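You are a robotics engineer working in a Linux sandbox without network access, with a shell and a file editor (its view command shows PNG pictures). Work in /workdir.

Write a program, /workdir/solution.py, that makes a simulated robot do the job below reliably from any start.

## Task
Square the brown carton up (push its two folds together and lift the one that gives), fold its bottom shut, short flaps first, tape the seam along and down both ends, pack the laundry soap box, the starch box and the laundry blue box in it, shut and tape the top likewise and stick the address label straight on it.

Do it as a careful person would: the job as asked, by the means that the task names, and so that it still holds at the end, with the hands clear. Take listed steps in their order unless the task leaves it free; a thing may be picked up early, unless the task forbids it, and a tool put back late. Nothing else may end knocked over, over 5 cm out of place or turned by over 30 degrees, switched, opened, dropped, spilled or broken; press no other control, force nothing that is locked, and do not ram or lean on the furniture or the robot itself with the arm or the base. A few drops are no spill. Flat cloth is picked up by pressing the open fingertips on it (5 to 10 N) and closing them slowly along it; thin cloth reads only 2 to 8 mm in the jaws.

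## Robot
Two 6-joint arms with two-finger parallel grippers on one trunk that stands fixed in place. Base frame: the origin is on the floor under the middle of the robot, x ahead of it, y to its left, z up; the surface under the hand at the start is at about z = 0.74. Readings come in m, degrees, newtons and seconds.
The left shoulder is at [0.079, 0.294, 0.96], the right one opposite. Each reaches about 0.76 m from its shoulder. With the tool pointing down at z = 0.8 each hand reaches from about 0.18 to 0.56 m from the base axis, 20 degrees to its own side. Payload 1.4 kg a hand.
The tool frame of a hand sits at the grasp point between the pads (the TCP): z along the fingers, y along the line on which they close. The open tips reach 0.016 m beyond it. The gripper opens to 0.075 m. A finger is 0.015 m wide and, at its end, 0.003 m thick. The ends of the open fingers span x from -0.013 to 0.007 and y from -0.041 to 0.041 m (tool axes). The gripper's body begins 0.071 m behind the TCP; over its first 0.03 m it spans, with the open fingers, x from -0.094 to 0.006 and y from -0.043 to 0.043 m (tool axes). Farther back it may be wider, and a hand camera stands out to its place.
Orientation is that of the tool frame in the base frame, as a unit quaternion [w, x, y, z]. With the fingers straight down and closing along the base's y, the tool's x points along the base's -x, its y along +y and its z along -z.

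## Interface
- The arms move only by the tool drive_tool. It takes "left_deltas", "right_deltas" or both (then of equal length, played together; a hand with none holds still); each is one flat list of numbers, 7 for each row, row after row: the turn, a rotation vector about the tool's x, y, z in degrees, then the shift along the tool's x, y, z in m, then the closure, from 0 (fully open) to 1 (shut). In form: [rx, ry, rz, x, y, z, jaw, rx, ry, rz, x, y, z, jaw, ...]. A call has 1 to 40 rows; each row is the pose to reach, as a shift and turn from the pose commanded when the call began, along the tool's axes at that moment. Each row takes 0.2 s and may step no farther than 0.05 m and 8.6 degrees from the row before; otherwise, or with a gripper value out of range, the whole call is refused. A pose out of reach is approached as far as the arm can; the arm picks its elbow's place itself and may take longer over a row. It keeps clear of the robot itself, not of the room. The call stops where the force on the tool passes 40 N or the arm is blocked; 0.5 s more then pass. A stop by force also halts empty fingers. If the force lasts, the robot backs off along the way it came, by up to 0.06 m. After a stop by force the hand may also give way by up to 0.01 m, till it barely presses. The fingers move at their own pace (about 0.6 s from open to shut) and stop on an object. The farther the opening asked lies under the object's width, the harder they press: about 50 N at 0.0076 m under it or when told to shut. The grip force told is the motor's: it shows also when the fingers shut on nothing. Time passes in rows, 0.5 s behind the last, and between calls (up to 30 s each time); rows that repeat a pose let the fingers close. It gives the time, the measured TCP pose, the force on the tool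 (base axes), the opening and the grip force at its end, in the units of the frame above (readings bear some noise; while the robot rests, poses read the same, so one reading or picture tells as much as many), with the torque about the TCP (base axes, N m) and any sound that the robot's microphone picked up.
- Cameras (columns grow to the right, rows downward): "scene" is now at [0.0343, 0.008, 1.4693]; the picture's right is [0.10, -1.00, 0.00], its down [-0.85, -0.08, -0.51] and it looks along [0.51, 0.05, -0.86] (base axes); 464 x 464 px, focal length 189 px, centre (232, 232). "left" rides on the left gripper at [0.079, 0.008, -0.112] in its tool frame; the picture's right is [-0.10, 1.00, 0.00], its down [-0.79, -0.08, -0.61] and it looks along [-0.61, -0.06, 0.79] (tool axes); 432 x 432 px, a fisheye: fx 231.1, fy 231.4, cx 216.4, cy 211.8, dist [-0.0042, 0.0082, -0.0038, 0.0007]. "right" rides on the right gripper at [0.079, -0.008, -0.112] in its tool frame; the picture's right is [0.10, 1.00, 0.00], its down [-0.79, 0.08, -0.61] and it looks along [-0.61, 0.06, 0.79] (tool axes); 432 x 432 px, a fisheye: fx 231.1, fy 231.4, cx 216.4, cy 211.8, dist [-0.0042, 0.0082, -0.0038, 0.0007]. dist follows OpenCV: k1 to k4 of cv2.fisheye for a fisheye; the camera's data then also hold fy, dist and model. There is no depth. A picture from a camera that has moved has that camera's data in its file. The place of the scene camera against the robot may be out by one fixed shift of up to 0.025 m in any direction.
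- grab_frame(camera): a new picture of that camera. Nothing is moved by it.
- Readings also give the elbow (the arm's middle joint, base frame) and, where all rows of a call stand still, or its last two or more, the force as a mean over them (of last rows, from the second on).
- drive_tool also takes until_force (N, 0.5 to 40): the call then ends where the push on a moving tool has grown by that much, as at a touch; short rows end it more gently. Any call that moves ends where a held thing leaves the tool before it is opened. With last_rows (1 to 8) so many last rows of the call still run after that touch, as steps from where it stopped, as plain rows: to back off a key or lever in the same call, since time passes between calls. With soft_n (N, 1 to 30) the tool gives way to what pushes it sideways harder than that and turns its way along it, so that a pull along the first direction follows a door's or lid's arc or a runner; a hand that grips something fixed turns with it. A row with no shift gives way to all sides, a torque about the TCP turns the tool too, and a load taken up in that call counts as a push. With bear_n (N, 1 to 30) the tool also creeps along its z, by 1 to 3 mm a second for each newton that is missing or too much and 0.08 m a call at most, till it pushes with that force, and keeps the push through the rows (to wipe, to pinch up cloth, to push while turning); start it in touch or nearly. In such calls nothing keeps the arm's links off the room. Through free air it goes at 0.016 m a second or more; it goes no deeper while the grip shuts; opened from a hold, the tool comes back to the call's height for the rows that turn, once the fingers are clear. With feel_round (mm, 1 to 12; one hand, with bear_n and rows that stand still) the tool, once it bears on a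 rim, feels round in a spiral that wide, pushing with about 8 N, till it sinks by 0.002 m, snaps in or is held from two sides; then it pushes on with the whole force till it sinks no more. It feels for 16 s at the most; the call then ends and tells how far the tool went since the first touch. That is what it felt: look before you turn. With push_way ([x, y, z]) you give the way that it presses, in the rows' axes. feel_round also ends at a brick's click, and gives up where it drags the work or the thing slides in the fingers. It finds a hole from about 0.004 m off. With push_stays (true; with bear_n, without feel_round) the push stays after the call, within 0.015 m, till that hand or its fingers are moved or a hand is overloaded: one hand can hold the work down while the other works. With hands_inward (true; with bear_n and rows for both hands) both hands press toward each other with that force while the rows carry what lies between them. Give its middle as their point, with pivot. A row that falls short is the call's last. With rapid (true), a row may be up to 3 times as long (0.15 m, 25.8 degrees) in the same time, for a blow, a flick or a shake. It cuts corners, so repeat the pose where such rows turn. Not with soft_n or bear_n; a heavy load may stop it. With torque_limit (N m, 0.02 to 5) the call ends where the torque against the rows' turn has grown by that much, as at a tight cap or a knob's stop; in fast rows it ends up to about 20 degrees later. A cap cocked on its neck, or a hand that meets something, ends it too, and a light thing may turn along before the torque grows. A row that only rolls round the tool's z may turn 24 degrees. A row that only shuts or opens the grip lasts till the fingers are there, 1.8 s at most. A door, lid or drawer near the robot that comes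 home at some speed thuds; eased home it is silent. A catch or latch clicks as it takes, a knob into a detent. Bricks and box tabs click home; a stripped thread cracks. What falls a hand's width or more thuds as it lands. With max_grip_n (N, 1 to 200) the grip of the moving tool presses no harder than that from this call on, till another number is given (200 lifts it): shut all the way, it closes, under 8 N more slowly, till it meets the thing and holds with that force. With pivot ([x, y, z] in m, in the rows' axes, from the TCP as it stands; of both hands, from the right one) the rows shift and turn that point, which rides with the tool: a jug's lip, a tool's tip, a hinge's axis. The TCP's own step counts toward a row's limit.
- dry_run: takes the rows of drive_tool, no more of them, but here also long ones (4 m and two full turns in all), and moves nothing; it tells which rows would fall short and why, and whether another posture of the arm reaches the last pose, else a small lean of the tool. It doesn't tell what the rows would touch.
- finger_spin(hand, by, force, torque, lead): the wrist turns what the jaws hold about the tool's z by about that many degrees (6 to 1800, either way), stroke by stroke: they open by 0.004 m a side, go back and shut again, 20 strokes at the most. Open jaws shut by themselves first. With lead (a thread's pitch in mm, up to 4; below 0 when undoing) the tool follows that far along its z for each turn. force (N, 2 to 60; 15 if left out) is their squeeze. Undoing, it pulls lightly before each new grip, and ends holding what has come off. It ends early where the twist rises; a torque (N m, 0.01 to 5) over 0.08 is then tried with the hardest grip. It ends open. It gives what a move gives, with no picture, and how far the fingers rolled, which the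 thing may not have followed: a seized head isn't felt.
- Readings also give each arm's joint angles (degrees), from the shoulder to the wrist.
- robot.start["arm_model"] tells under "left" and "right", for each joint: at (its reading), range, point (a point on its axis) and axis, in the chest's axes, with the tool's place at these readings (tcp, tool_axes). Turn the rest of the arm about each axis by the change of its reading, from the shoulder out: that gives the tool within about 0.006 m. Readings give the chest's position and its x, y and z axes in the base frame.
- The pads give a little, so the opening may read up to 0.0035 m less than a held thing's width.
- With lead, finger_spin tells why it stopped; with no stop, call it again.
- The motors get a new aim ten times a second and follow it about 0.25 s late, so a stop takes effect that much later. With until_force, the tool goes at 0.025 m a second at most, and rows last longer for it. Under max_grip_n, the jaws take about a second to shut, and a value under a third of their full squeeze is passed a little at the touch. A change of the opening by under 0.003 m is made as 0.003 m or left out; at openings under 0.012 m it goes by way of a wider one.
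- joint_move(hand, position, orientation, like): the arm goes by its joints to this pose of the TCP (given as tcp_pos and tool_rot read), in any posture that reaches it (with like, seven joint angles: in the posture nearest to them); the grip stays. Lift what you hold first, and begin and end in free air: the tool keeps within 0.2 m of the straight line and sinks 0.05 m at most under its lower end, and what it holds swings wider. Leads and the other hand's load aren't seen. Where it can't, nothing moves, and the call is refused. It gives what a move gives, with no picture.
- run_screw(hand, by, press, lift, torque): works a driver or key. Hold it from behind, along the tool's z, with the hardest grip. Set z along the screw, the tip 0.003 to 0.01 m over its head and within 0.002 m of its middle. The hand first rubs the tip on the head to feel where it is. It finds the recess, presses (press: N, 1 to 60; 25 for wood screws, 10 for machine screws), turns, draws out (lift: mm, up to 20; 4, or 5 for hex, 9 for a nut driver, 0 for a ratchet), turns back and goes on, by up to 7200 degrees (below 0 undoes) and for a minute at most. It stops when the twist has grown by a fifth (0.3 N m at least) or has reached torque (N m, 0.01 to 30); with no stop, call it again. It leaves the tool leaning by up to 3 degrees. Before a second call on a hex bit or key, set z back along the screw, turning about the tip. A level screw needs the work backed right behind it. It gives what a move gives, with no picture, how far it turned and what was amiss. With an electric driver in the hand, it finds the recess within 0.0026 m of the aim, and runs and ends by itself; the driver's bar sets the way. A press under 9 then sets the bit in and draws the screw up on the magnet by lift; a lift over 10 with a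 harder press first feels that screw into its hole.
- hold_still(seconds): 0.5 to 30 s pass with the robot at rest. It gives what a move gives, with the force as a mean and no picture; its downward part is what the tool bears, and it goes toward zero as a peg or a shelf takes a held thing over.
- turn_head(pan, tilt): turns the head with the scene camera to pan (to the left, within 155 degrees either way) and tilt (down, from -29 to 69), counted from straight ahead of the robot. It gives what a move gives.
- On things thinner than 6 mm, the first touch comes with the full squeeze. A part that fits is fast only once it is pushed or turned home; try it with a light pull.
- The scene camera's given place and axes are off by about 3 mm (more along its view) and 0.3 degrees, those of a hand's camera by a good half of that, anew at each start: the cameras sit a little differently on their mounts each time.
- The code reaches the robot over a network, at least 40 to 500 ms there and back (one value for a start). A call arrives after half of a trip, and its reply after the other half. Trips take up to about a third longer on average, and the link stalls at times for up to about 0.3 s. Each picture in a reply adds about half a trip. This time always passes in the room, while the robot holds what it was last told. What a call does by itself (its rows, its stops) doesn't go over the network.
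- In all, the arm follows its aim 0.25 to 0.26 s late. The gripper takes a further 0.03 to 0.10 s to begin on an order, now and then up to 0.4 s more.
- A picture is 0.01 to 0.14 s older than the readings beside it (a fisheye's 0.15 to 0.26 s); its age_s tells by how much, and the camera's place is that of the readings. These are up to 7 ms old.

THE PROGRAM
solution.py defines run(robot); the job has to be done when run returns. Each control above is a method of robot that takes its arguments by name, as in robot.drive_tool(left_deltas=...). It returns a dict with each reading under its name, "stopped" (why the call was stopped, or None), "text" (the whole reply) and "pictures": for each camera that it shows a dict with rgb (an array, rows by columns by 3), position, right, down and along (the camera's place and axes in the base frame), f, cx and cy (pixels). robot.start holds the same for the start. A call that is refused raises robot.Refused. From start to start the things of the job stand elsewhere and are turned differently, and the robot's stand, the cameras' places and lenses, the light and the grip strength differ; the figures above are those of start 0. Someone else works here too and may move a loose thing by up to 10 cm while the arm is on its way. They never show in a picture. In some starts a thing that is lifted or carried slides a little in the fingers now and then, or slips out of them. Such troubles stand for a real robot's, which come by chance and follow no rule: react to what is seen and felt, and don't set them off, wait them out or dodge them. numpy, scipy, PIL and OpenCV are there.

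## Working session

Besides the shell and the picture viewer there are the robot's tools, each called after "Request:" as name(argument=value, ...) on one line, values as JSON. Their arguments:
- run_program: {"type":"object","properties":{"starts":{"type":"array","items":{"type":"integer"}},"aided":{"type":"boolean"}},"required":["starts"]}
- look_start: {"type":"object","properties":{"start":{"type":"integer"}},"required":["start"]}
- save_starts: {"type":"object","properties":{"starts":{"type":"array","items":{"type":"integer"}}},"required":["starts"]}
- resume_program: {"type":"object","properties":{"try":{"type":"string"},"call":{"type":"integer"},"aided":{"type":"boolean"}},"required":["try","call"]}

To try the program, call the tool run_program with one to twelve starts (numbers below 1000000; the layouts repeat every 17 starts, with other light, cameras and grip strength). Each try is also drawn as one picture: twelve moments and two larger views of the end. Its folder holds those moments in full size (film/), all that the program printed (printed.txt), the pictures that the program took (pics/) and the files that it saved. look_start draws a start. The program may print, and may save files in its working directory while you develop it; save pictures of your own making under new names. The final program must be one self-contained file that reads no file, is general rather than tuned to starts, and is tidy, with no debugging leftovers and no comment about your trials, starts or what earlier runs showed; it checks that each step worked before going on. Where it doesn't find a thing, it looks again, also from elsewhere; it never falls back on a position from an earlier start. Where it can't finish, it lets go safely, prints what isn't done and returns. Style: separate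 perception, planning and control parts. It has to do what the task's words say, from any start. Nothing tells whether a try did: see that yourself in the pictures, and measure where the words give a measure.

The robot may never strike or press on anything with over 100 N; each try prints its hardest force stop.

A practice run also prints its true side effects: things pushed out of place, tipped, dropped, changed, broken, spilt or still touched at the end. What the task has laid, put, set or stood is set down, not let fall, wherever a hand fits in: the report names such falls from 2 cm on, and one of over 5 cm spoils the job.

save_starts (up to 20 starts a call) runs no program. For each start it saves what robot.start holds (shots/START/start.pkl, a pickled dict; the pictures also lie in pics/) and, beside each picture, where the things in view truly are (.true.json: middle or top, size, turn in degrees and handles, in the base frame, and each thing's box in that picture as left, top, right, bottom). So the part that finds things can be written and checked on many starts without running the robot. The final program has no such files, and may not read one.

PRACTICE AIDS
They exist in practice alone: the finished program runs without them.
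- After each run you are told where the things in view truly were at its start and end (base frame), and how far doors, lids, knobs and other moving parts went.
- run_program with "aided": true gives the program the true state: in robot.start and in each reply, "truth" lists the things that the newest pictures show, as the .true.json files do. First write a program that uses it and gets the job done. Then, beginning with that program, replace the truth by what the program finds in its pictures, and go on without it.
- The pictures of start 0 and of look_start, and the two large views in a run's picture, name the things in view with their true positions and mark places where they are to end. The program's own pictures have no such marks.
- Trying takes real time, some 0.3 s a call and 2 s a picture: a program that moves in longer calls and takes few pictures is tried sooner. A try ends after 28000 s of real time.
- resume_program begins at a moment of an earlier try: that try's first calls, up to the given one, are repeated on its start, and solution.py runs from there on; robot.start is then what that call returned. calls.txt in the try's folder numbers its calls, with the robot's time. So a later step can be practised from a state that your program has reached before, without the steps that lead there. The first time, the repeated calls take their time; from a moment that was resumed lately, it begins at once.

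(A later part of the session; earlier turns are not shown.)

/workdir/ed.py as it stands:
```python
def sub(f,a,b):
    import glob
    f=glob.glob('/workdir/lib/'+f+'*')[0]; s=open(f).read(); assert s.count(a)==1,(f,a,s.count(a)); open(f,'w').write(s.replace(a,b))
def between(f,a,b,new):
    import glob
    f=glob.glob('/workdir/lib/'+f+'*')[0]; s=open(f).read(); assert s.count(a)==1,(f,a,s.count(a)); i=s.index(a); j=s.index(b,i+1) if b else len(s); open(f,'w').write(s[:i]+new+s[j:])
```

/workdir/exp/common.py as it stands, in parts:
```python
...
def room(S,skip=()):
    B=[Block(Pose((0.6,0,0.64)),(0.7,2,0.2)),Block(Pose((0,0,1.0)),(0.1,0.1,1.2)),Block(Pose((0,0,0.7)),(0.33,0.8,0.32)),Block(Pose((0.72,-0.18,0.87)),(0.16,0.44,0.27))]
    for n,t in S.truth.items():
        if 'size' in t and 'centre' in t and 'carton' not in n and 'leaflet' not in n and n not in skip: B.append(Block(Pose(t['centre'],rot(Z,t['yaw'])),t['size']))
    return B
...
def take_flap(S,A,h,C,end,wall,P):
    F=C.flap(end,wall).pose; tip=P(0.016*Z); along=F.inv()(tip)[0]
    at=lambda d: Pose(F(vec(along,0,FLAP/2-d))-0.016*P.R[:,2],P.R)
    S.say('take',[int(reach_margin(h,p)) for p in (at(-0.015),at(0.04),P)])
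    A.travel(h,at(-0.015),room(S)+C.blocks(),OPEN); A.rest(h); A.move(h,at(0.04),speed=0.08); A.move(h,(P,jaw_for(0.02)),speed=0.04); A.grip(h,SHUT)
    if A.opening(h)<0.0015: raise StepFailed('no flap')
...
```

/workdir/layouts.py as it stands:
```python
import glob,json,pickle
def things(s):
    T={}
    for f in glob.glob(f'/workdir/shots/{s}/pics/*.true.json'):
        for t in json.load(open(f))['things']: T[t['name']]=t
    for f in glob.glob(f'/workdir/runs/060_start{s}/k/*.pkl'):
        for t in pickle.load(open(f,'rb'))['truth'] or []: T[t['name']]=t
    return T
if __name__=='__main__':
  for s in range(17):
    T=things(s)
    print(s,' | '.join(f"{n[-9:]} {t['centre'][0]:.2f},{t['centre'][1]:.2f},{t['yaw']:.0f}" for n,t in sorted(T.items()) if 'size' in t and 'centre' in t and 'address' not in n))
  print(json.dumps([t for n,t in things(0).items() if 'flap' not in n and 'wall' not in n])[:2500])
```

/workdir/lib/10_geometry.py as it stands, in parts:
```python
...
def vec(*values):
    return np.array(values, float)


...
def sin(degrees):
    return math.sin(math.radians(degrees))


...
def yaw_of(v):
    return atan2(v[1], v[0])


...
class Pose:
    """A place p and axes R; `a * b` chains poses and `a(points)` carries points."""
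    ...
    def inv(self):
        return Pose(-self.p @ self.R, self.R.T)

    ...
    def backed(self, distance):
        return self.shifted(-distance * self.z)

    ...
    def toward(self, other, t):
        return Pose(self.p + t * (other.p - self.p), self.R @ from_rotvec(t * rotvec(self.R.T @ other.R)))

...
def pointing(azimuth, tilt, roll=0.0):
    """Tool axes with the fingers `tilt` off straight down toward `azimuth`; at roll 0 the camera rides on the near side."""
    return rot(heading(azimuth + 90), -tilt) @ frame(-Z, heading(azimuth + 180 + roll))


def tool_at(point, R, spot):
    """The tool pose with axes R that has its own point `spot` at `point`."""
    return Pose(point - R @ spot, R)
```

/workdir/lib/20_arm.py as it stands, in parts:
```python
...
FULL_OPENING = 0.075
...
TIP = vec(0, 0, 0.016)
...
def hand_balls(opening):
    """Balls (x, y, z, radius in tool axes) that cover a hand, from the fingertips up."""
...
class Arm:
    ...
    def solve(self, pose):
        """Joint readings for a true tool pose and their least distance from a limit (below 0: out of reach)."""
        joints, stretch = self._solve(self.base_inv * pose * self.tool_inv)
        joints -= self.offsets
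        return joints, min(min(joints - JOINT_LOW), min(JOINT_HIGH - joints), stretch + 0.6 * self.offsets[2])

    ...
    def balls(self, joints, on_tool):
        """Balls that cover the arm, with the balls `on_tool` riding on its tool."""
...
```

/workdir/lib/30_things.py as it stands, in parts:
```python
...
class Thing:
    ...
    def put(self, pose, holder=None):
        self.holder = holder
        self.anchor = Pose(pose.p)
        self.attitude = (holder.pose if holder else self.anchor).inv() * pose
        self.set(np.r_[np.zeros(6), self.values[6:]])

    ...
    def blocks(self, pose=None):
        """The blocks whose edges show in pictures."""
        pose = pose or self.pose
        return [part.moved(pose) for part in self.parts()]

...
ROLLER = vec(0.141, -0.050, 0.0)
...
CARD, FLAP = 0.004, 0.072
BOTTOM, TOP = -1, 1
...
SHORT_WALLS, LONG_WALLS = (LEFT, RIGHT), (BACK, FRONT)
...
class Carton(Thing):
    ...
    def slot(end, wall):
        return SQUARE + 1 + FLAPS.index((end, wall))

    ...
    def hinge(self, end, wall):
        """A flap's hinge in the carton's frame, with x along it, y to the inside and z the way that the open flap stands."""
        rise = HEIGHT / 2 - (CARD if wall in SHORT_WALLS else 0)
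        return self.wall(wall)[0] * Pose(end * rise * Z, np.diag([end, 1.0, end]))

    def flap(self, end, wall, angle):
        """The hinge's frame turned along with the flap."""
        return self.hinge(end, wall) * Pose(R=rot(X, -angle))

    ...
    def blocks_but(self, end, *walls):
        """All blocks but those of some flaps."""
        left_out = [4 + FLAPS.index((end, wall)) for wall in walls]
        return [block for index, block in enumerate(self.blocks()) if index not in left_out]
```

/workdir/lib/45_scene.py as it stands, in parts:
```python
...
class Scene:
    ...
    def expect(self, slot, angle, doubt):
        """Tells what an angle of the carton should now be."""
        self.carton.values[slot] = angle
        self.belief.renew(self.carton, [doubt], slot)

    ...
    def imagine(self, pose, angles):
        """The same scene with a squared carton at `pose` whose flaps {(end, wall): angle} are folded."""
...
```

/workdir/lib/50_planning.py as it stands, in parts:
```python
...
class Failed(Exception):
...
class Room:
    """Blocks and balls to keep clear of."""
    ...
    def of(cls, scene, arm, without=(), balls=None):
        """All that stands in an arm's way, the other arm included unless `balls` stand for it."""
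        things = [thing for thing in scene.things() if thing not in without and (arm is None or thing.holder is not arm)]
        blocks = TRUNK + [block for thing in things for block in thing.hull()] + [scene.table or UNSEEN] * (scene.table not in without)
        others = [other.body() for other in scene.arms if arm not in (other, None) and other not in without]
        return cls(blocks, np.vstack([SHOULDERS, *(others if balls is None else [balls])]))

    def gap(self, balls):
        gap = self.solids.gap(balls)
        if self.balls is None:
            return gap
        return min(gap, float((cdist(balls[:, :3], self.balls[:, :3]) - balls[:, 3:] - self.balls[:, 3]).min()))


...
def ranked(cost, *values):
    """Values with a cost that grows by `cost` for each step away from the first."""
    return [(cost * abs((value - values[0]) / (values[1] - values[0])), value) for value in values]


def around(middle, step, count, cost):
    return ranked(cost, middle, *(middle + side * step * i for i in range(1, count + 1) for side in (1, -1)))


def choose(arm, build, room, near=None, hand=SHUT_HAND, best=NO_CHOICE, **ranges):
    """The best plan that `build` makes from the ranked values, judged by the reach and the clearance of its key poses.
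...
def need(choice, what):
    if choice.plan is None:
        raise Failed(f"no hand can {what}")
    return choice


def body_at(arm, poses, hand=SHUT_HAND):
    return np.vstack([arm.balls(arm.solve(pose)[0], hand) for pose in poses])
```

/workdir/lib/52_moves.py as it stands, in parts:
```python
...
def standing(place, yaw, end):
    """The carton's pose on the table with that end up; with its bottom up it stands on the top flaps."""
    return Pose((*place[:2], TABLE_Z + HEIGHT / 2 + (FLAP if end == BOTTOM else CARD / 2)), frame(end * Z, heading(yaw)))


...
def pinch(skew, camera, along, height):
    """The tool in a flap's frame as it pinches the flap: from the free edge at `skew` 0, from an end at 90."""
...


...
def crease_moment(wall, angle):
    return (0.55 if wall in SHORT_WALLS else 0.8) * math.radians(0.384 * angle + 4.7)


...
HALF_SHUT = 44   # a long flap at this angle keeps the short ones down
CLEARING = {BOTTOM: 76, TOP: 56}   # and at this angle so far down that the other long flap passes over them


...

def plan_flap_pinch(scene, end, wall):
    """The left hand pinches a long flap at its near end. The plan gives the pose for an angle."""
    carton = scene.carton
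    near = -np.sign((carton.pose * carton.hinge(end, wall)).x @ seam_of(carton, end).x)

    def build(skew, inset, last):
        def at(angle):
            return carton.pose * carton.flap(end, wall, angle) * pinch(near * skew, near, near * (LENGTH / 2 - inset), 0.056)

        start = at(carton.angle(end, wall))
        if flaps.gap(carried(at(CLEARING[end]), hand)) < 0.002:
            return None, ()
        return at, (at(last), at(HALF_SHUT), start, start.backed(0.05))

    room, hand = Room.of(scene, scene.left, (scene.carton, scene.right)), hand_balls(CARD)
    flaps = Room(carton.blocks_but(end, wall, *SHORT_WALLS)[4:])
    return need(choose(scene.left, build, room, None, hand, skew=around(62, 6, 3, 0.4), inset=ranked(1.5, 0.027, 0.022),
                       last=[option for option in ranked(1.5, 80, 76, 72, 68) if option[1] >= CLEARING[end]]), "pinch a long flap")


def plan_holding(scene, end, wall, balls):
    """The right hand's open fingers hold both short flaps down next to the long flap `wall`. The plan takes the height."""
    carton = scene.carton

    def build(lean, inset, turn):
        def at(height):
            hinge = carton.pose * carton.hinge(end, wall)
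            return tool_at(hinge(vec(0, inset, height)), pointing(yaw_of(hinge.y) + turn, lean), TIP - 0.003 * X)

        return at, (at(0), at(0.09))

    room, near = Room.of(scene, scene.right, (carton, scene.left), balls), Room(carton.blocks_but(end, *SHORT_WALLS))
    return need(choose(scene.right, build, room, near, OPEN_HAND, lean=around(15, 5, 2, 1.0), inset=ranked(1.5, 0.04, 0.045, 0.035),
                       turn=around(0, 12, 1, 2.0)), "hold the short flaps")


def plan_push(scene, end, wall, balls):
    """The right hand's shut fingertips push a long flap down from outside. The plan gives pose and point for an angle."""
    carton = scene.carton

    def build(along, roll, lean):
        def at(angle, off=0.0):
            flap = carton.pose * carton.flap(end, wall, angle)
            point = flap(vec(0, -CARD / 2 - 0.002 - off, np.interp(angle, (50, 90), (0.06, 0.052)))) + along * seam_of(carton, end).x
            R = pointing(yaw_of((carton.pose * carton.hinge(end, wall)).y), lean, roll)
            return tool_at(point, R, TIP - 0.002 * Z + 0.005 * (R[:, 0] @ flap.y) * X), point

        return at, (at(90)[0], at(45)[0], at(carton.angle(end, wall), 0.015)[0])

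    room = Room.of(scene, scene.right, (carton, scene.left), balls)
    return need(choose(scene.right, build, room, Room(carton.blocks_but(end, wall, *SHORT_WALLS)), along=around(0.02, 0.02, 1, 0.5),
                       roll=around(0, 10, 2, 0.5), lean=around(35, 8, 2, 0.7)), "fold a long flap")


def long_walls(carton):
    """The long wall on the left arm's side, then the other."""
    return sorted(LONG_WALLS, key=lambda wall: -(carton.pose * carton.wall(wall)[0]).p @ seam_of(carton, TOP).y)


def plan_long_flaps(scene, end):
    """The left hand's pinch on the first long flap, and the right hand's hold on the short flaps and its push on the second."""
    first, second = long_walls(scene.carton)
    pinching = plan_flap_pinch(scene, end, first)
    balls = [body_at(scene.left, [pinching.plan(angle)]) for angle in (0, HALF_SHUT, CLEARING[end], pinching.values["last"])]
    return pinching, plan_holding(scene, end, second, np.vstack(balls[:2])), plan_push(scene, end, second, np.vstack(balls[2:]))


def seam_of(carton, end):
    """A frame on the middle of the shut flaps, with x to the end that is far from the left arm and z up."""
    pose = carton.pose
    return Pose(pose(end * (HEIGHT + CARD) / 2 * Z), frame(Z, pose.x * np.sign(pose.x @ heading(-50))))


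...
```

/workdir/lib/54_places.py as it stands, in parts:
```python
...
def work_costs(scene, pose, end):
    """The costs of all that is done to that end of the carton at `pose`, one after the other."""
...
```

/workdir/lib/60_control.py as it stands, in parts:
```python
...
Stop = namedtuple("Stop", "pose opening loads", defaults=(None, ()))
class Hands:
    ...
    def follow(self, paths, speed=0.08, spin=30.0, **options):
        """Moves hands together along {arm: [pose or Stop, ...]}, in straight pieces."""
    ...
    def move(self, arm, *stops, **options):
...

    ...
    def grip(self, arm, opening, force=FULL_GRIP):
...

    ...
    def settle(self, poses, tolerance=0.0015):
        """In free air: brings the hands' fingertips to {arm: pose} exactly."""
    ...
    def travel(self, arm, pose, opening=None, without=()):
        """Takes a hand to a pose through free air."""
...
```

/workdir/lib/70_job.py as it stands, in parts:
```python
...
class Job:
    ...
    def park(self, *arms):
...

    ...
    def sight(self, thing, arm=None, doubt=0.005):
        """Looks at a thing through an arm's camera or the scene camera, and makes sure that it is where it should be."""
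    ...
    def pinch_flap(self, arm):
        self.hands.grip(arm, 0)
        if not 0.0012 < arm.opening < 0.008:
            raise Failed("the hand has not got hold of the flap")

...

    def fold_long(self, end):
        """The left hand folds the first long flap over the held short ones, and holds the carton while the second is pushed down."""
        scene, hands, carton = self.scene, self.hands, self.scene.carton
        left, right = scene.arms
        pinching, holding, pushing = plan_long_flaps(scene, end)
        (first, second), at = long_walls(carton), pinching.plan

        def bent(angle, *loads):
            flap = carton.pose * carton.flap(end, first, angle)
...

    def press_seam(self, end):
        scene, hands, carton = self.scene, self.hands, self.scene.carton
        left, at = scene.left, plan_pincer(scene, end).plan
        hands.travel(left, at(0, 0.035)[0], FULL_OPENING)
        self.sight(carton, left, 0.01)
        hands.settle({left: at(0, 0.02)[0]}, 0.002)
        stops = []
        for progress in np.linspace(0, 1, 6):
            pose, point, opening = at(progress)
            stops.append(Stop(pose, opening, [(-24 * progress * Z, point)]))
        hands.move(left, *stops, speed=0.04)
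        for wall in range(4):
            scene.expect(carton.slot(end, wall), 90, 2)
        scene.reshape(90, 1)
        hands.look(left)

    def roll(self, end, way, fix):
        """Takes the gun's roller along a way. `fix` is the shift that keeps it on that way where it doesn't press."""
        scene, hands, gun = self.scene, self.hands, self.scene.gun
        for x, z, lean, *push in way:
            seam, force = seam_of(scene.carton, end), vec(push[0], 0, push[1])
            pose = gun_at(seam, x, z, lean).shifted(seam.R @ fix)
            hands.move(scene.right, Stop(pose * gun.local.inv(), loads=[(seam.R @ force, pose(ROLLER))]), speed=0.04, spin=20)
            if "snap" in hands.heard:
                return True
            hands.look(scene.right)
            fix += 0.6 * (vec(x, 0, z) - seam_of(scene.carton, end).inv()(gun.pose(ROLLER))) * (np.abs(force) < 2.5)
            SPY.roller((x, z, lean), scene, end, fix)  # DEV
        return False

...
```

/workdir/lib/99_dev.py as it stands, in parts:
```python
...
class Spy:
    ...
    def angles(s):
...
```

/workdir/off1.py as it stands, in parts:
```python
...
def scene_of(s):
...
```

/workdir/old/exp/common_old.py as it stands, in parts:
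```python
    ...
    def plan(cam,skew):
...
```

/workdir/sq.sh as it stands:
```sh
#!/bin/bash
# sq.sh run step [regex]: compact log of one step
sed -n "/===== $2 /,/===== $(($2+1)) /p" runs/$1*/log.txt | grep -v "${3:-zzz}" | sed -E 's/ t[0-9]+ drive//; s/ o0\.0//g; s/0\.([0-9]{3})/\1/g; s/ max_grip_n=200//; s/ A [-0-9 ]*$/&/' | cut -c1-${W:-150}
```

```bash
cd /workdir; W=150 ./sq.sh 073_start0 6 | awk '/look|#|B[0-9]|T[0-9-]|@|!!/' | tail -32; W=170 ./sq.sh 073_start0 7 | grep -v "look right.*gun.*carton\|^[0-9]* R[0-9]* R\[[^]]*\] *$" | head -70
```

```text
93 look right carton 210/0.84 [-2 5 1] A 87 72 -6 73 0 0 0 0 0
97 R3 R[384 -178 935 F -1 -1 4 o74.9] B78,-5,78,-2
98 R3 R[384 -178 915 F -1 1 3 o74.9] B96,-5,96,-2 @350 -193 859 y-63 t90
99 R1 R[384 -178 914 F -1 -0 2 o74.9] B96,-5,97,-2
100 L3 L[429 -062 982 F 1 0 1 o2.4] B97,6,97,-2 T0,1,?,1
101 L3 L[417 -068 979 F 1 -1 3 o2.4] B97,18,97,-2 @350 -194 859 y-63 t90
102 L3 L[406 -073 974 F -0 2 3 o2.4] B97,30,97,-2
103 L3 L[396 -076 965 F 0 -0 4 o2.4] B97,43,97,-2 T0,1,?,0
105 R3 R[387 -179 952 F -1 1 -2 o74.9] B83,43,88,-2
108 L3 L[392 -079 959 F -1 0 4 o2.4] B85,52,89,-2 @351 -194 859 y-63 t90
109 L3 L[385 -081 947 F 0 -2 4 o2.4] B86,64,89,-2
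110 L3 L[380 -082 934 F 0 -1 4 o2.4] B88,76,89,-2 @351 -193 859 y-63 t90
111 L1 L[380 -082 934 F 1 -1 5 o2.4] B88,77,89,-2
114 look right carton 150/0.88 [-1 4 1] A 87 88 76 88 0 0 0 0 0
115 R2 R[338 -227 972 F -1 -0 -1] T0,1,0,0
116 L3 R3 L[381 -083 934 F 0 2 2 o2.4] R[356 -216 974 F -3 -0 -1] B88,77,89,3 T0,2,0,0 @355 -194 859 y-62 t90
117 L3 R3 L[383 -080 934 F 2 -1 2 o2.4] R[368 -209 970 F -6 -3 -2] B88,77,89,8 @361 -190 859 y-61 t90
118 L3 R3 L[387 -074 933 F 4 1 3 o2.8] R[377 -204 954 F -6 -4 0] B88,78,89,11 @370 -185 859 y-58 t90
119 L3 R3 L[389 -072 933 F 6 1 1 o2.8] R[379 -202 937 F -7 -4 3] B88,78,89,12 T0,3,0,0 @374 -182 859 y-57 t90
120 L3 R3 L[390 -069 933 F 3 4 3 o2.8] R[379 -201 920 F -6 -4 7] B88,78,89,14 T0,4,0,0 @377 -180 859 y-57 t90
121 L3 R3 L[392 -067 932 F 5 4 4 o2.8] R[382 -199 914 F -8 -4 20] B88,78,89,15 T0,4,0,-4 @381 -178 859 y-56 t90
122 L3 L[396 -065 941 F 4 4 0 o2.8] B88,71,89,14 T0,6,0,-5 @383 -177 859 y-56 t90
123 L3 L[402 -063 953 F 2 4 1 o2.8] B88,59,89,14 T0,7,0,-6 @384 -177 859 y-55 t90
124 L3 L[412 -060 965 F 1 7 -0 o2.8] B88,47,89,14 T0,6,0,-6 @387 -178 859 y-55 t90
126 R3 R[391 -198 927 F -5 -2 -2] B87,51,89,10 T0,1,0,-1 @386 -179 869 y-55 t94
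127 R3 R[379 -204 962 F -2 -1 -2] B87,47,88,6 @374 -186 862 y-58 t91
128 R3 R[367 -211 989 F -1 1 -2] B86,45,88,4 T0,1,0,0 @366 -190 859 y-60 t90
129 look right carton 159/0.72 [-1 4 1] feeder 20/0.15 A 87 88 46 88 41 0 0 0 0
130 L3 L[394 -074 966 F 1 -2 -0 o2.4] B86,44,88,4 @365 -196 859 y-56 t90
131 L3 L[381 -074 965 F 2 -1 -0 o2.4] sq88 B84,45,88,3 @363 -197 859 y-51 t90
135 look left carton 95/0.64 [-3 3 1] A 87 84 44 87 41 0 0 0 0
135 # ===== 7 tape the bottom real 147
135 # ===== 7 tape the bottom real 147
137 look right gun 152/0.80 [-1 3 -0] A 87 84 44 87 41 0 0 0 0
139 look right gun 144/0.78 [-1 4 -0] A 87 84 44 87 41 0 0 0 0
144 look right gun 87/0.73 [-0 4 3] A 87 84 44 87 41 0 0 0 0
144 # plan_pincer left c1.0 tilt=59 along=-055 (0s)
145 L13 L[369 -106 1.011 F -1 2 -0 o74.5] 
146 look left gun 44/0.08 [-2 3 3] carton 51/0.64 [-3 6 1] A 87 84 44 88 42 0 0 0 0
147 L2 L[372 -104 998 F -1 -0 1 o74.5] 
148 L2 L[372 -104 995 F -1 -0 1 o74.5] 
149 L24 L[387 -084 920 F -3 5 28 o32.5] sq87 B88,76,89,2 T-2,19,0,1 @381 -196 861 y-48 t93
150 look left leaflet 64/0.08 [-22 8 2] carton 77/0.51 [-20 3 -1] A 90 90 91 90 90 0 0 0 0
151 R31 R[514 -258 1.077 F 3 -0 -3 o21.7] B88,76,89,1 @381 -197 861 y-48 t92
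154 # roll 135 -40 12 | bel 138 -4 -36 | true 138 -14 -40 L 13 ax -0 -0 | fix -2 2 -2 grip -0 -2 1
155 R3 R[518 -238 1.063 F -0 0 -4 o21.7] @381 -197 861 y-48 t93
156 # roll 128 -40 11 | bel 128 3 -40 | true 128 -6 -45 L 12 ax -0 -0 | fix -2 1 -2 grip -0 -2 1
158 # roll 116 -40 10 | bel 117 2 -42 | true 120 -6 -47 L 12 ax -1 0 | fix -2 -0 -1 grip -0 -2 1
160 # roll 116 -12 10 | bel 117 -1 -15 | true 119 -7 -20 L 11 ax -1 0 | fix -2 -0 1 grip -0 -2 1
162 look right gun 86/0.91 [-9 4 4] A 88 90 90 90 90 0 0 0 0
162 # roll 114 18 11 | bel 115 1 19 | true 116 -5 14 L 12 ax -0 -0 | fix -2 -1 0 grip 0 -2 1
164 look right gun 81/0.91 [-9 4 4] A 88 90 90 90 90 0 0 0 0
164 # roll 102 18 12 | bel 113 4 23 | true 115 -2 19 L 15 ax -1 -1 | fix -9 -3 -3 grip 0 -2 1
165 R4 R[490 -205 1.130 F 3 -2 -1 o21.7] B88,77,89,1
166 look right gun 86/0.91 [-9 5 4] A 88 90 90 90 90 0 0 0 0
166 # roll 90 16 13 | bel 105 8 27 | true 106 1 23 L 18 ax -2 -2 | fix -17 -8 -10 grip 0 -2 1
167 R6 R[478 -198 1.121 F 1 -2 4 o21.7] B92,82,90,1 T-2,18,0,1 @382 -196 863 y-48 t93
168 look right gun 86/0.91 [-9 4 2] A 88 90 90 90 90 0 0 0 0
168 # roll 85 12 13 | bel 96 8 21 | true 97 -0 16 L 19 ax -1 -3 | fix -24 -13 -10 grip 0 -2 1
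169 R6 R[456 -177 1.119 F 2 -1 5 o21.7] B92,83,90,1 @382 -196 862 y-48 t93
170 look right gun 81/0.90 [-9 4 3] A 88 90 90 90 90 0 0 0 0
170 # roll 70 12 15 | bel 70 7 21 | true 73 -0 16 L 21 ax 1 -3 | fix -24 -18 -10 grip 0 -2 1
171 R6 R[434 -160 1.116 F 3 -0 5 o21.7] B92,84,90,1 @381 -196 862 y-48 t93
172 look right gun 81/0.90 [-10 4 4] A 88 90 90 90 90 0 0 0 0
172 # roll 50 12 17 | bel 49 3 20 | true 52 -2 15 L 22 ax -1 -4 | fix -23 -19 -10 grip 0 -3 1
173 R5 R[408 -143 1.101 F 2 -1 5 o21.7] B91,90,93,1 T-2,19,0,1 @380 -196 859 y-48 t92
174 # roll 25 12 19 | bel 20 -18 4 | true 22 -23 1 L 23 ax -1 -0 | fix -20 -9 -10 grip 0 -3 1
175 L12 L[355 -069 966 F 2 -3 0 o28.3] B90,90,91,1 T-1,19,0,1
175 # plan_anchor left c3.5 azimuth=-93.5 tilt=65 (0s)
176 L10 L[440 -080 965 F -3 2 0] B90,90,90,1
177 L12 L[439 -079 923 F 1 0 14] 
179 # roll 0 12 24 | bel 11 -18 5 | true 17 -22 1 L 30 ax -4 1 | fix -27 2 -10 grip 0 -3 1
181 # roll -25 12 27 | bel -8 -17 4 | true -1 -23 2 L 35 ax -5 3 | fix -37 13 -10 grip 0 -3 1
182 R7 R[352 -047 1.084 F 1 -5 3 o22.0] B94,90,90,1 @380 -195 859 y-48 t92
183 # roll -50 12 30 | bel -37 -16 4 | true -28 -24 3 L 40 ax -5 5 | fix -45 22 -10 grip 0 -3 0
184 R7 R[332 -015 1.078 F 2 -6 3 o22.0] B96,90,90,1
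185 look right gun 86/0.65 [-11 6 4] A 89 90 90 90 90 0 0 0 0
185 # roll -75 12 32 | bel -64 -14 4 | true -55 -22 4 L 43 ax -5 7 | fix -52 31 -10 grip 0 -2 0
186 R5 R[318 015 1.076 F -0 -6 2 o22.0] B102,90,90,1
187 look right gun 86/0.46 [-8 8 3] A 89 90 90 90 90 0 0 0 0
187 # roll -90 12 34 | bel -91 -2 4 | true -83 -21 6 L 44 ax -6 9 | fix -51 32 -10 grip 0 -3 0
188 R6 R[286 071 1.068 F 1 -2 -4 o21.7] B90,90,90,1
189 look right gun 85/0.34 [-7 7 5] A 89 90 90 90 90 0 0 0 0
189 # roll -96 12 42 | bel -178 34 -19 | true -174 12 -22 L 37 ax -1 6 | fix -2 12 -10 grip 0 -3 0
191 look right gun 85/0.34 [-6 9 5] A 89 90 90 90 90 0 0 0 0
191 # roll -98 12 48 | bel -119 19 -8 | true -114 -4 -11 L 45 ax -3 4 | fix 11 0 2 grip 0 -2 0
193 look right gun 85/0.35 [-6 9 5] A 89 90 90 90 90 0 0 0 0
193 # roll -106 14 53 | bel -109 8 10 | true -104 -16 6 L 50 ax -4 3 | fix 13 -5 5 grip 0 -2 0
195 look right gun 80/0.38 [-6 9 5] A 89 90 90 90 90 0 0 0 0
195 # roll -118 12 56 | bel -119 2 8 | true -114 -22 5 L 53 ax -5 3 | fix 13 -6 7 grip 0 -2 0
197 look right gun 80/0.39 [-6 9 6] starch 43/0.35 [-8 5 -0] A 89 90 90 90 90 0 0 0 0
197 # roll -122 0 57 | bel -119 -2 -1 | true -115 -26 -5 L 54 ax -5 3 | fix 11 -5 7 grip 0 -2 0
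199 look right gun 80/0.40 [-6 10 5] starch 43/0.26 [-8 5 -0] A 89 90 90 90 90 0 0 0 0
199 # roll -120 -8 57 | bel -118 -2 -9 | true -113 -27 -11 L 55 ax -5 3 | fix 10 -3 8 grip 0 -2 0
200 R3 R[268 034 1.039 F -2 3 -3 o21.7] sq90 @384 -201 859 y-48 t92
201 look right gun 80/0.41 [-6 10 6] starch 49/0.28 [-8 5 -0] A 89 90 90 90 90 0 0 0 0
201 # roll -116 -10 57 | bel -113 -3 -10 | true -117 -26 -15 L 54 ax -5 3 | fix 10 -1 8 grip 0 -2 0
202 R3 R[272 031 1.027 F -4 2 -2 o21.7] sq93 @388 -205 859 y-48 t92
203 look right gun 80/0.43 [-6 10 6] starch 43/0.31 [-8 5 -0] A 89 90 90 90 90 0 0 0 0
203 # roll -116 -25 56 | bel -109 -3 -23 | true -118 -26 -27 L 54 ax -6 3 | fix 10 1 7 grip 0 -2 0
205 look right gun 80/0.43 [-6 9 6] starch 32/0.37 [-8 5 -0] A 89 90 90 90 90 0 0 0 0
205 # roll -116 -40 55 | bel -109 -2 -41 | true -119 -24 -45 L 53 ax -6 3 | fix 10 2 7 grip -0 -2 0
```

```bash
cd /workdir; for f in e32 e33 e34 e35; do echo "## $f"; cut -c1-260 exp/$f.py; done; for r in $(grep -l "end pinch" runs/0[3-5]*/printed.txt runs/0[3-5]*/log.txt 2>/dev/null | tail -2); do echo $r; grep -A7 "end pinch" $r | cut -c1-150 | head -20; done
```

```text
## e32
def main(S,A,K):
    cal0(A); S.end='b'; C=see(S,A,K)
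    shut_long(S,A,K,BOTTOM)
## e33
def main(S,A,K):
    cal0(A); S.end='b'; C=see(S,A,K)
    A.travel('right',Pose((0.3,-0.45,0.95),DOWN),room(S)+C.blocks(),OPEN)
    C=fold_by_end(S,A,K,BOTTOM,BACK)
    A.travel('left',Pose((0.25,0.3,1.0),DOWN),room(S)+C.blocks(),OPEN)
    take_gun(S,A,K)
    c=vec(0.42,0.0,1.05)
    A.travel('right',gun_pose(c,45,heading(225)),room(S,['blue tape gun'])+C.blocks(),load=GUN_BALLS); A.wait(1); gunsay(S,A)
    for az,el in ((135,10),(90,0),(60,20),(160,-20)):
        try: gun_view(S,A,c+0.02*Z,az,el)
        except Exception as e: S.say(repr(e))
## e34
def main(S,A,K):
    cal0(A); S.end='b'; C=K['C']; t=S.truth['blue tape gun'] if 'blue tape gun' in S.truth else dict(centre=[0.489,-0.453,0.769],yaw=5)
    G=Pose(t['centre'],rot(Z,t['yaw'])); B=room(S)+C.blocks()+[Block(G,(0.31,0.125,0.06))]
    for az,el in ((0,85),(-90,40),(-140,35),(-30,50),(60,55),(170,55)):
        v=viewpoint('right',G(vec(0.125,-0.04,0)),az,el,0.17,B)
        if v is None: S.say('none',az,el); continue
        S.say(az,el,v[2]); A.travel('right',v[1],B,OPEN); A.wait(0.5); A.look('right')
## e35
def main(S,A,K):
    cal0(A); S.end='b'; C=see(S,A,K)
    C=fold_by_end(S,A,K,BOTTOM,FRONT)
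    goal=placed(C,C.pose.turned(rot(Z,40)).shifted(vec(0.0,0.04,0)))
    C=fold_by_end(S,A,K,BOTTOM,BACK,goal=goal)
    hold_seam(S,A,K,BOTTOM)
runs/043_start0/log.txt
# end pinch 20.0 75
125 drive_tool {'left_deltas': 14} t=186.6 stop=None
     L p=[0.3164, -0.1481, 0.9898] F=[-0.1, 0.7, 1.7] o=0.0385
126 drive_tool {'left_deltas': 5} t=188.4 stop=None
     L p=[0.3478, -0.182, 0.9767] F=[-1.7, 2.5, 0.9] o=0.0385
127 drive_tool {'left_deltas': 1} t=189.3 stop=None
     L p=[0.3466, -0.1831, 0.9754] F=[-1.1, 0.5, 1.1] o=0.0385
128 drive_tool {'left_deltas': 1} t=190.5 stop=None
runs/045_start0/log.txt
# end pinch 18.6 68
138 drive_tool {'left_deltas': 16} t=206.3 stop=None
     L p=[0.3936, -0.0779, 0.9898] F=[-1.7, 2.9, 0.0] o=0.0395
139 drive_tool {'left_deltas': 6} t=208.3 stop=None
     L p=[0.4314, -0.1048, 0.9704] F=[-2.1, 2.6, -0.3] o=0.0395
140 drive_tool {'left_deltas': 1} t=209.2 stop=None
     L p=[0.4319, -0.1074, 0.9736] F=[-1.2, 1.6, 0.6] o=0.0395
141 drive_tool {'left_deltas': 1} t=210.6 stop=None
--
# end pinch 18.6 68
150 drive_tool {'left_deltas': 15} t=227.1 stop=None
     L p=[0.3488, -0.1182, 0.9863] F=[0.6, 1.3, 1.5] o=0.0403
151 drive_tool {'left_deltas': 6} t=229.0 stop=None
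     L p=[0.3697, -0.161, 0.9719] F=[-2.5, 2.6, -0.1] o=0.0403
152 drive_tool {'left_deltas': 1} t=230.0 stop=None
     L p=[0.3713, -0.162, 0.9742] F=[-1.6, 2.3, 0.2] o=0.0403
153 drive_tool {'left_deltas': 1} t=231.1 stop=None
```

```bash
cd /workdir; grep "^#" runs/045_start0/log.txt | cut -c1-130 | head -24; cat > off5.py <<'E'
from off1 import *
S=scene_of(0); S.put(S.gun,Pose((0.4,-0.6,0.77)),0.001)
for b in S.boxes: b.found=False
for end,place,yaw in ((BOTTOM,(0.41,-0.15),-52),(TOP,(0.41,-0.15),-52),(TOP,(0.41,-0.15),-40),(TOP,(0.45,-0.15),-48)):
    I=S.imagine(standing(vec(*place),yaw,end),{**{(end,w):80 for w in SHORT_WALLS},**{(BOTTOM,w):90 for w in range(4) if end==TOP}}); C=I.carton
    for wall in long_walls(C):
      near=-np.sign((C.pose*C.hinge(end,wall)).x@seam_of(C,end).x); room=Room.of(I,I.left,(C,I.right)); out=[]
      for skew in (35,45,55,65,75):
        o=[]
        for a in (66,74,82):
            P=C.pose*C.flap(end,wall,a)*pinch(near*skew,near,near*0.073,0.056); j,m=I.left.solve(P); B=I.left.balls(j,hand_balls(0.004))
            o.append(f'{m:.0f}/{room.gap(B)*1000:.0f}')
        out.append(f'{skew}: '+' '.join(o))
      print(end,place,yaw,' | '.join(out))
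E
OMP_NUM_THREADS=1 python3 off5.py
```

```text
#  c [ 0.4629 -0.1936  0.859 ] x [ 0.64 -0.77  0.  ] z [ 0. -0. -1.] sq 88.6 B [86.3, 33.0, 86.5, 30.9] T [0.0, 1.0, 0.2, 1.4]
# end pinch 18.6 68
# 60 bbf=33 fbf=51 lbf=87 rbf=86 [0.519, -0.165, 0.875] [-4.6  3.9 14.3]
# 75 bbf=33 fbf=68 lbf=88 rbf=88 [0.518, -0.166, 0.871] [ 0.4 -0.3  0.9]
# 82 bbf=33 fbf=81 lbf=89 rbf=89 [0.516, -0.161, 0.863] [-0.4  0.2  7.3]
# back bbf=33 fbf=43 lbf=86 rbf=86 [0.519, -0.151, 0.859]
#  c [ 0.4644 -0.1978  0.859 ] x [ 0.64 -0.76  0.  ] z [ 0.  0. -1.] sq 90.2 B [85.8, 32.9, 86.3, 43.1] T [0.0, 0.9, 0.2, 1.5]
# end pinch 18.6 68
# 60 bbf=53 fbf=43 lbf=87 rbf=87 [0.53, -0.151, 0.863]  [-3.9  4.5 13.5]
# 75 bbf=73 fbf=43 lbf=88 rbf=89 [0.531, -0.154, 0.863] [-0.9  0.2  6.7]
# 82 bbf=80 fbf=43 lbf=89 rbf=89 [0.531, -0.154, 0.863] [-1.   0.6  7. ]
# back bbf=43 fbf=43 lbf=88 rbf=88 [0.527, -0.155, 0.859]
# moved bbf=42 fbf=43 lbf=88 rbf=88 [0.485, -0.088, 0.859]
#  c [ 0.4685 -0.1571  0.859 ] x [ 0.98 -0.18  0.  ] z [ 0.  0. -1.] sq 87.3 B [88.4, 42.1, 88.4, 43.3] T [0.0, 1.0, 0.2, 1.5]
# hold 8.0 50
# 50 bbf=56 fbf=56 lbf=89 lw=87 rbf=89 [0.485, -0.087, 0.859] [-0.5  2.7  1.1] 0.057
# 75 bbf=90 fbf=90 lbf=90 lw=87 rbf=90 [0.485, -0.087, 0.859] [ 0.6 -1.2 15.3] 0.0325
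# 90 bbf=90 fbf=90 lbf=90 lw=87 rbf=90 [0.485, -0.087, 0.859] [ 0.4 -0.9 26.5] 0.0294
#  c [ 0.4687 -0.1569  0.859 ] x [ 0.98 -0.19 -0.  ] z [-0.  0. -1.] sq 87.3 B [90.0, 90.3, 90.0, 90.4] T [0.0, 0.9, 0.2, 0.9]
-1 (0.41, -0.15) -52 35: 26/51 19/53 15/50 | 45: 32/48 28/51 25/44 | 55: 41/47 36/50 23/34 | 65: 33/46 24/49 14/27 | 75: 21/46 14/44 7/21
-1 (0.41, -0.15) -52 35: 26/51 20/53 15/56 | 45: 33/48 28/51 25/55 | 55: 42/47 36/50 23/53 | 65: 33/46 24/49 14/53 | 75: 21/46 14/48 7/47
1 (0.41, -0.15) -52 35: 26/49 19/16 15/-15 | 45: 32/40 28/9 24/-26 | 55: 35/31 24/-0 12/-35 | 65: 19/14 11/-13 2/-41 | 75: 6/-2 -0/-23 -6/-38
1 (0.41, -0.15) -52 35: 26/56 20/59 15/63 | 45: 33/54 28/58 24/62 | 55: 34/54 23/57 12/61 | 65: 19/45 10/46 2/47 | 75: 6/29 -0/30 -6/30
1 (0.41, -0.15) -40 35: 18/33 12/16 5/-14 | 45: 21/38 15/8 11/-24 | 55: 27/28 23/1 20/-30 | 65: 30/17 21/-10 12/-41 | 75: 13/-3 7/-25 1/-49
1 (0.41, -0.15) -40 35: 38/54 33/57 23/61 | 45: 39/51 26/53 12/54 | 55: 25/31 14/33 3/34 | 65: 13/16 4/17 -4/18 | 75: 3/5 -4/5 -10/6
1 (0.45, -0.15) -48 35: 25/59 19/41 15/14 | 45: 32/56 28/29 24/-3 | 55: 39/43 29/13 17/-12 | 65: 23/26 16/2 7/-14 | 75: 11/13 5/-3 -0/-11
1 (0.45, -0.15) -48 35: 27/58 21/61 17/64 | 45: 35/56 30/59 27/63 | 55: 37/55 26/59 15/62 | 65: 22/56 14/59 6/62 | 75: 10/57 4/59 -1/61
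```

```bash
cd /workdir; cat > /tmp/e1.py <<'E'
from ed import *
sub('52','''CLEARING = {BOTTOM: 76, TOP: 56}   # and at this angle so far down that the other long flap passes over them
''','''PRESSABLE = 57   # and from this angle on it can be pressed down from above
''')
between('52','def plan_flap_pinch(','def plan_holding','''def plan_flap_pinch(scene, end, wall, lasts, blocks):
    """The left hand pinches a long flap at its near end, to fold it to one of the ranked angles. The plan gives the pose for an angle."""
    carton = scene.carton
    near = -np.sign((carton.pose * carton.hinge(end, wall)).x @ seam_of(carton, end).x)

    def build(skew, last):
        def at(angle):
            return carton.pose * carton.flap(end, wall, angle) * pinch(near * skew, near, near * 0.074, 0.056)

        start = at(carton.angle(end, wall))
        return at, (at(last), at(HALF_SHUT), start, start.backed(0.05))

    room = Room.of(scene, scene.left, (carton, scene.right))
    return need(choose(scene.left, build, room, Room(blocks), hand_balls(CARD), skew=around(60, 6, 3, 0.4), last=lasts), "pinch a long flap")


''')
between('52','def plan_push(','def long_walls','''def plan_press(scene, end, wall, balls):
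    """The right hand's shut fingertips press a half shut long flap down. The plan gives pose and point for an angle."""
    carton = scene.carton

    def build(along, turn, lean):
        def at(angle, up=0.0):
            point = (carton.pose * carton.flap(end, wall, angle))(vec(0, -CARD / 2, 0.05)) + along * seam_of(carton, end).x + up * Z
            R = pointing(yaw_of(-(carton.pose * carton.hinge(end, wall)).y) + turn, lean)
            return tool_at(point, R, TIP + 0.007 * X), point

        return at, (at(90)[0], at(HALF_SHUT, 0.03)[0])

    room = Room.of(scene, scene.right, (carton, scene.left), balls)
    return need(choose(scene.right, build, room, Room(carton.blocks_but(end, wall, *SHORT_WALLS)), along=around(0.025, 0.015, 1, 0.5),
                       turn=around(0, 12, 2, 0.5), lean=around(10, 6, 2, 0.5)), "press a long flap down")


''')
between('52','def plan_long_flaps(','def seam_of(','''def plan_long_flaps(scene, end):
    """The left hand's pinch on each long flap, the right hand's hold on the short flaps and its press on the first long one."""
    carton, (first, second) = scene.carton, long_walls(scene.carton)
    pinches = (plan_flap_pinch(scene, end, first, [(0, PRESSABLE)], carton.blocks_but(end, first, *SHORT_WALLS)),
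               plan_flap_pinch(scene, end, second, ranked(1.5, 78, 74, 70), carton.blocks()[:4]))
    early, late = (body_at(scene.left, [choice.plan(0), choice.plan(choice.values["last"])]) for choice in pinches)
    return *pinches, plan_holding(scene, end, second, early), plan_press(scene, end, first, np.vstack([early, late]))


''')
between('70','    def fold_long(self, end):','    def press_seam(','''    def take_flap(self, at, end, wall):
        """The left hand pinches a long flap; returns the flap's angle."""
        hands, carton, left = self.hands, self.scene.carton, self.scene.left
        hands.travel(left, at(carton.angle(end, wall)).backed(0.05), 0.04)
        self.sight(carton, left, 0.01)
        angle = carton.angle(end, wall)
        hands.settle({left: at(angle).backed(0.035)}, 0.003)
        hands.move(left, at(angle))
        hands.settle({left: at(angle)}, 0.002)
        self.pinch_flap(left)
        return angle

    def bend_flap(self, at, end, wall, angles, down):
        """The pinching hand folds a long flap, and presses down so that the carton doesn't tip."""
        carton, stops = self.scene.carton, []
        for angle in angles:
            flap = carton.pose * carton.flap(end, wall, angle)
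            force = flap.y * crease_moment(wall, angle) / 0.056
            stops.append(Stop(at(angle), loads=[(force, flap(0.056 * Z)), (-force, flap.p), (-down * (0.1 + angle / 80) * Z, (flap.p + at(angle).p) / 2)]))
        self.hands.move(self.scene.left, *stops, spin=25)
        self.pinch_flap(self.scene.left)
        self.scene.expect(carton.slot(end, wall), angles[-1], 3)

    def fold_long(self, end):
        """The first long flap is folded over the held short ones and then held down while the second is folded."""
        scene, hands, carton = self.scene, self.hands, self.scene.carton
        left, right = scene.arms
        first, second = long_walls(carton)
        first_pinch, second_pinch, holding, pressing = plan_long_flaps(scene, end)

        def pressed(angle):
            pose, point = pressing.plan(angle)
            return Stop(pose, loads=[(-crease_moment(first, angle) / (0.05 * sin(angle)) * Z, point)])

        self.park(right)
        at = first_pinch.plan
        start = self.take_flap(at, end, first)
        if start < HALF_SHUT - 10:
            hands.travel(right, holding.plan(0.09), FULL_OPENING)
            self.sight(carton, right)
            hands.move(right, holding.plan(0.04))
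            hands.settle({right: holding.plan(0.035)}, 0.002)
            hands.move(right, *(Stop(holding.plan(up), loads=[(-force * Z, holding.plan(up)(TIP))]) for up, force in ((0.015, 3), (0, 9))), speed=0.05)
            self.bend_flap(at, end, first, np.linspace(start, HALF_SHUT, 4)[1:], 4)
            hands.move(right, holding.plan(0.02), holding.plan(0.09))
        self.bend_flap(at, end, first, [PRESSABLE], 4)
        for wall in SHORT_WALLS:
            scene.expect(carton.slot(end, wall), 87, 3)
        hands.travel(right, pressing.plan(PRESSABLE, 0.03)[0], 0)
        self.sight(carton, right)
        hands.settle({right: pressing.plan(PRESSABLE, 0.015)[0]}, 0.003)
        hands.follow({left: [at(PRESSABLE), Stop(at(PRESSABLE), 0.02)], right: [pressed(PRESSABLE)] * 2}, speed=0.05)
        hands.move(left, at(PRESSABLE).backed(0.05), speed=0.12)
        hands.move(right, *map(pressed, (68, 78, 88)), speed=0.06)
        scene.expect(carton.slot(end, first), 88, 3)
        at = second_pinch.plan
        start = self.take_flap(at, end, second)
        self.bend_flap(at, end, second, [*np.linspace(start, second_pinch.values["last"], 6)[1:], 60, HALF_SHUT], 2)
        hands.move(right, *(pressing.plan(angle, up)[0] for angle, up in ((75, 0), (55, 0.003), (HALF_SHUT, 0.04))))
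        way = [carton.pose.toward(self.work_pose, t) * carton.pose.inv() * at(HALF_SHUT) for t in (0.25, 0.5, 0.75, 1)]
        hands.move(left, *way, spin=20)
        hands.grip(left, 0.02)
        hands.move(left, way[-1].backed(0.05), speed=0.12)
        scene.put(carton, self.work_pose, 0.006)
        for wall, angle in ((first, 43), (second, 37)):
            scene.expect(carton.slot(end, wall), angle, 7)
        self.sight(carton, left)
        if min(carton.angle(end, wall) for wall in LONG_WALLS) < 22:
            raise Failed("a long flap has not stayed folded")

''')
sub('70','''        self.hands.grip(arm, 0)
        if not 0.0012 < arm.opening < 0.008:''','''        if self.hands.jaw[arm] > 0:
            self.hands.grip(arm, 0)
        if not 0.0012 < arm.opening < 0.008:''')
sub('70','''            fix += 0.6 * (vec(x, 0, z) - seam_of(scene.carton, end).inv()(gun.pose(ROLLER))) * (np.abs(force) < 2.5)
''','''            error = vec(x, 0, z) - seam_of(scene.carton, end).inv()(gun.pose(ROLLER))
            fix[:] = np.clip(fix + 0.6 * error * (np.abs(force) < 2.5), -0.02, 0.02)
''')
E
python3 /tmp/e1.py; cat > off5.py <<'E'
from off1 import *
S=scene_of(0); S.put(S.gun,Pose((0.4,-0.6,0.77)),0.001)
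for end in (BOTTOM,TOP):
  for place,yaw in (((0.41,-0.15),-52),((0.38,-0.17),-60),((0.44,-0.15),-45),((0.37,-0.21),-60)):
    out=[]; t=time.time()
    try:
        for c in work_costs(S,standing(vec(*place),yaw,end),end): out.append(round(c,1))
        I=S.imagine(standing(vec(*place),yaw,end),{}); out+=[f'{c.cost:.0f}{list(c.values.values())}' for c in plan_long_flaps(I,end)]
    except Failed as e: out.append(e)
    print(end,place,yaw,*out)
E
OMP_NUM_THREADS=1 python3 off5.py; ./mk.py 30 0 072_start0:6 072_start5:6 072_start3:2
```

```text
-1 (0.41, -0.15) -52 0.0 1.1 3.6 6.0 1.4 1.7 5.8 1[78, 57] 3[54, 74] 2[15, 0.045, 0] 0[0.025, 0, 16]
-1 (0.38, -0.17) -60 0.0 1.1 6.4 5.6 0.0 0.8 3.4 1[78, 57] 3[54, 74] 1[10, 0.04, 0] 0[0.025, 0, 16]
-1 (0.44, -0.15) -45 0.0 1.1 3.4 6.5 1.4 5.9 no hand can lay the carton over
-1 (0.37, -0.21) -60 0.0 1.1 3.9 5.1 1.3 0.8 4.5 1[78, 57] 3[54, 74] 1[10, 0.04, 0] 0[0.025, 0, 10]
1 (0.41, -0.15) -52 0.0 1.1 3.6 5.9 1.4 0.6 2.0 5.9 0.8 17.5 2[72, 57] 3[54, 74] 1[10, 0.04, 0] 0[0.025, 0, 10]
1 (0.38, -0.17) -60 0.0 1.1 3.6 5.9 0.0 0.0 2.0 5.8 0.8 21.5 2[72, 57] 3[54, 74] 1[10, 0.04, 0] 0[0.025, 0, 10]
1 (0.44, -0.15) -45 0.0 1.1 3.4 5.9 1.4 1.6 2.0 10.5 6.8 12.0 2[72, 57] 3[54, 74] 1[10, 0.04, 0] 0[0.025, 0, 10]
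1 (0.37, -0.21) -60 0.0 1.1 3.6 6.0 1.3 0.5 2.0 6.0 0.8 18.8 2[72, 57] 3[48, 74] 1[10, 0.04, 0] 0[0.025, 0, 10]
runs/072_start0 call 67
runs/072_start5 call 76
runs/072_start3 call 20
```

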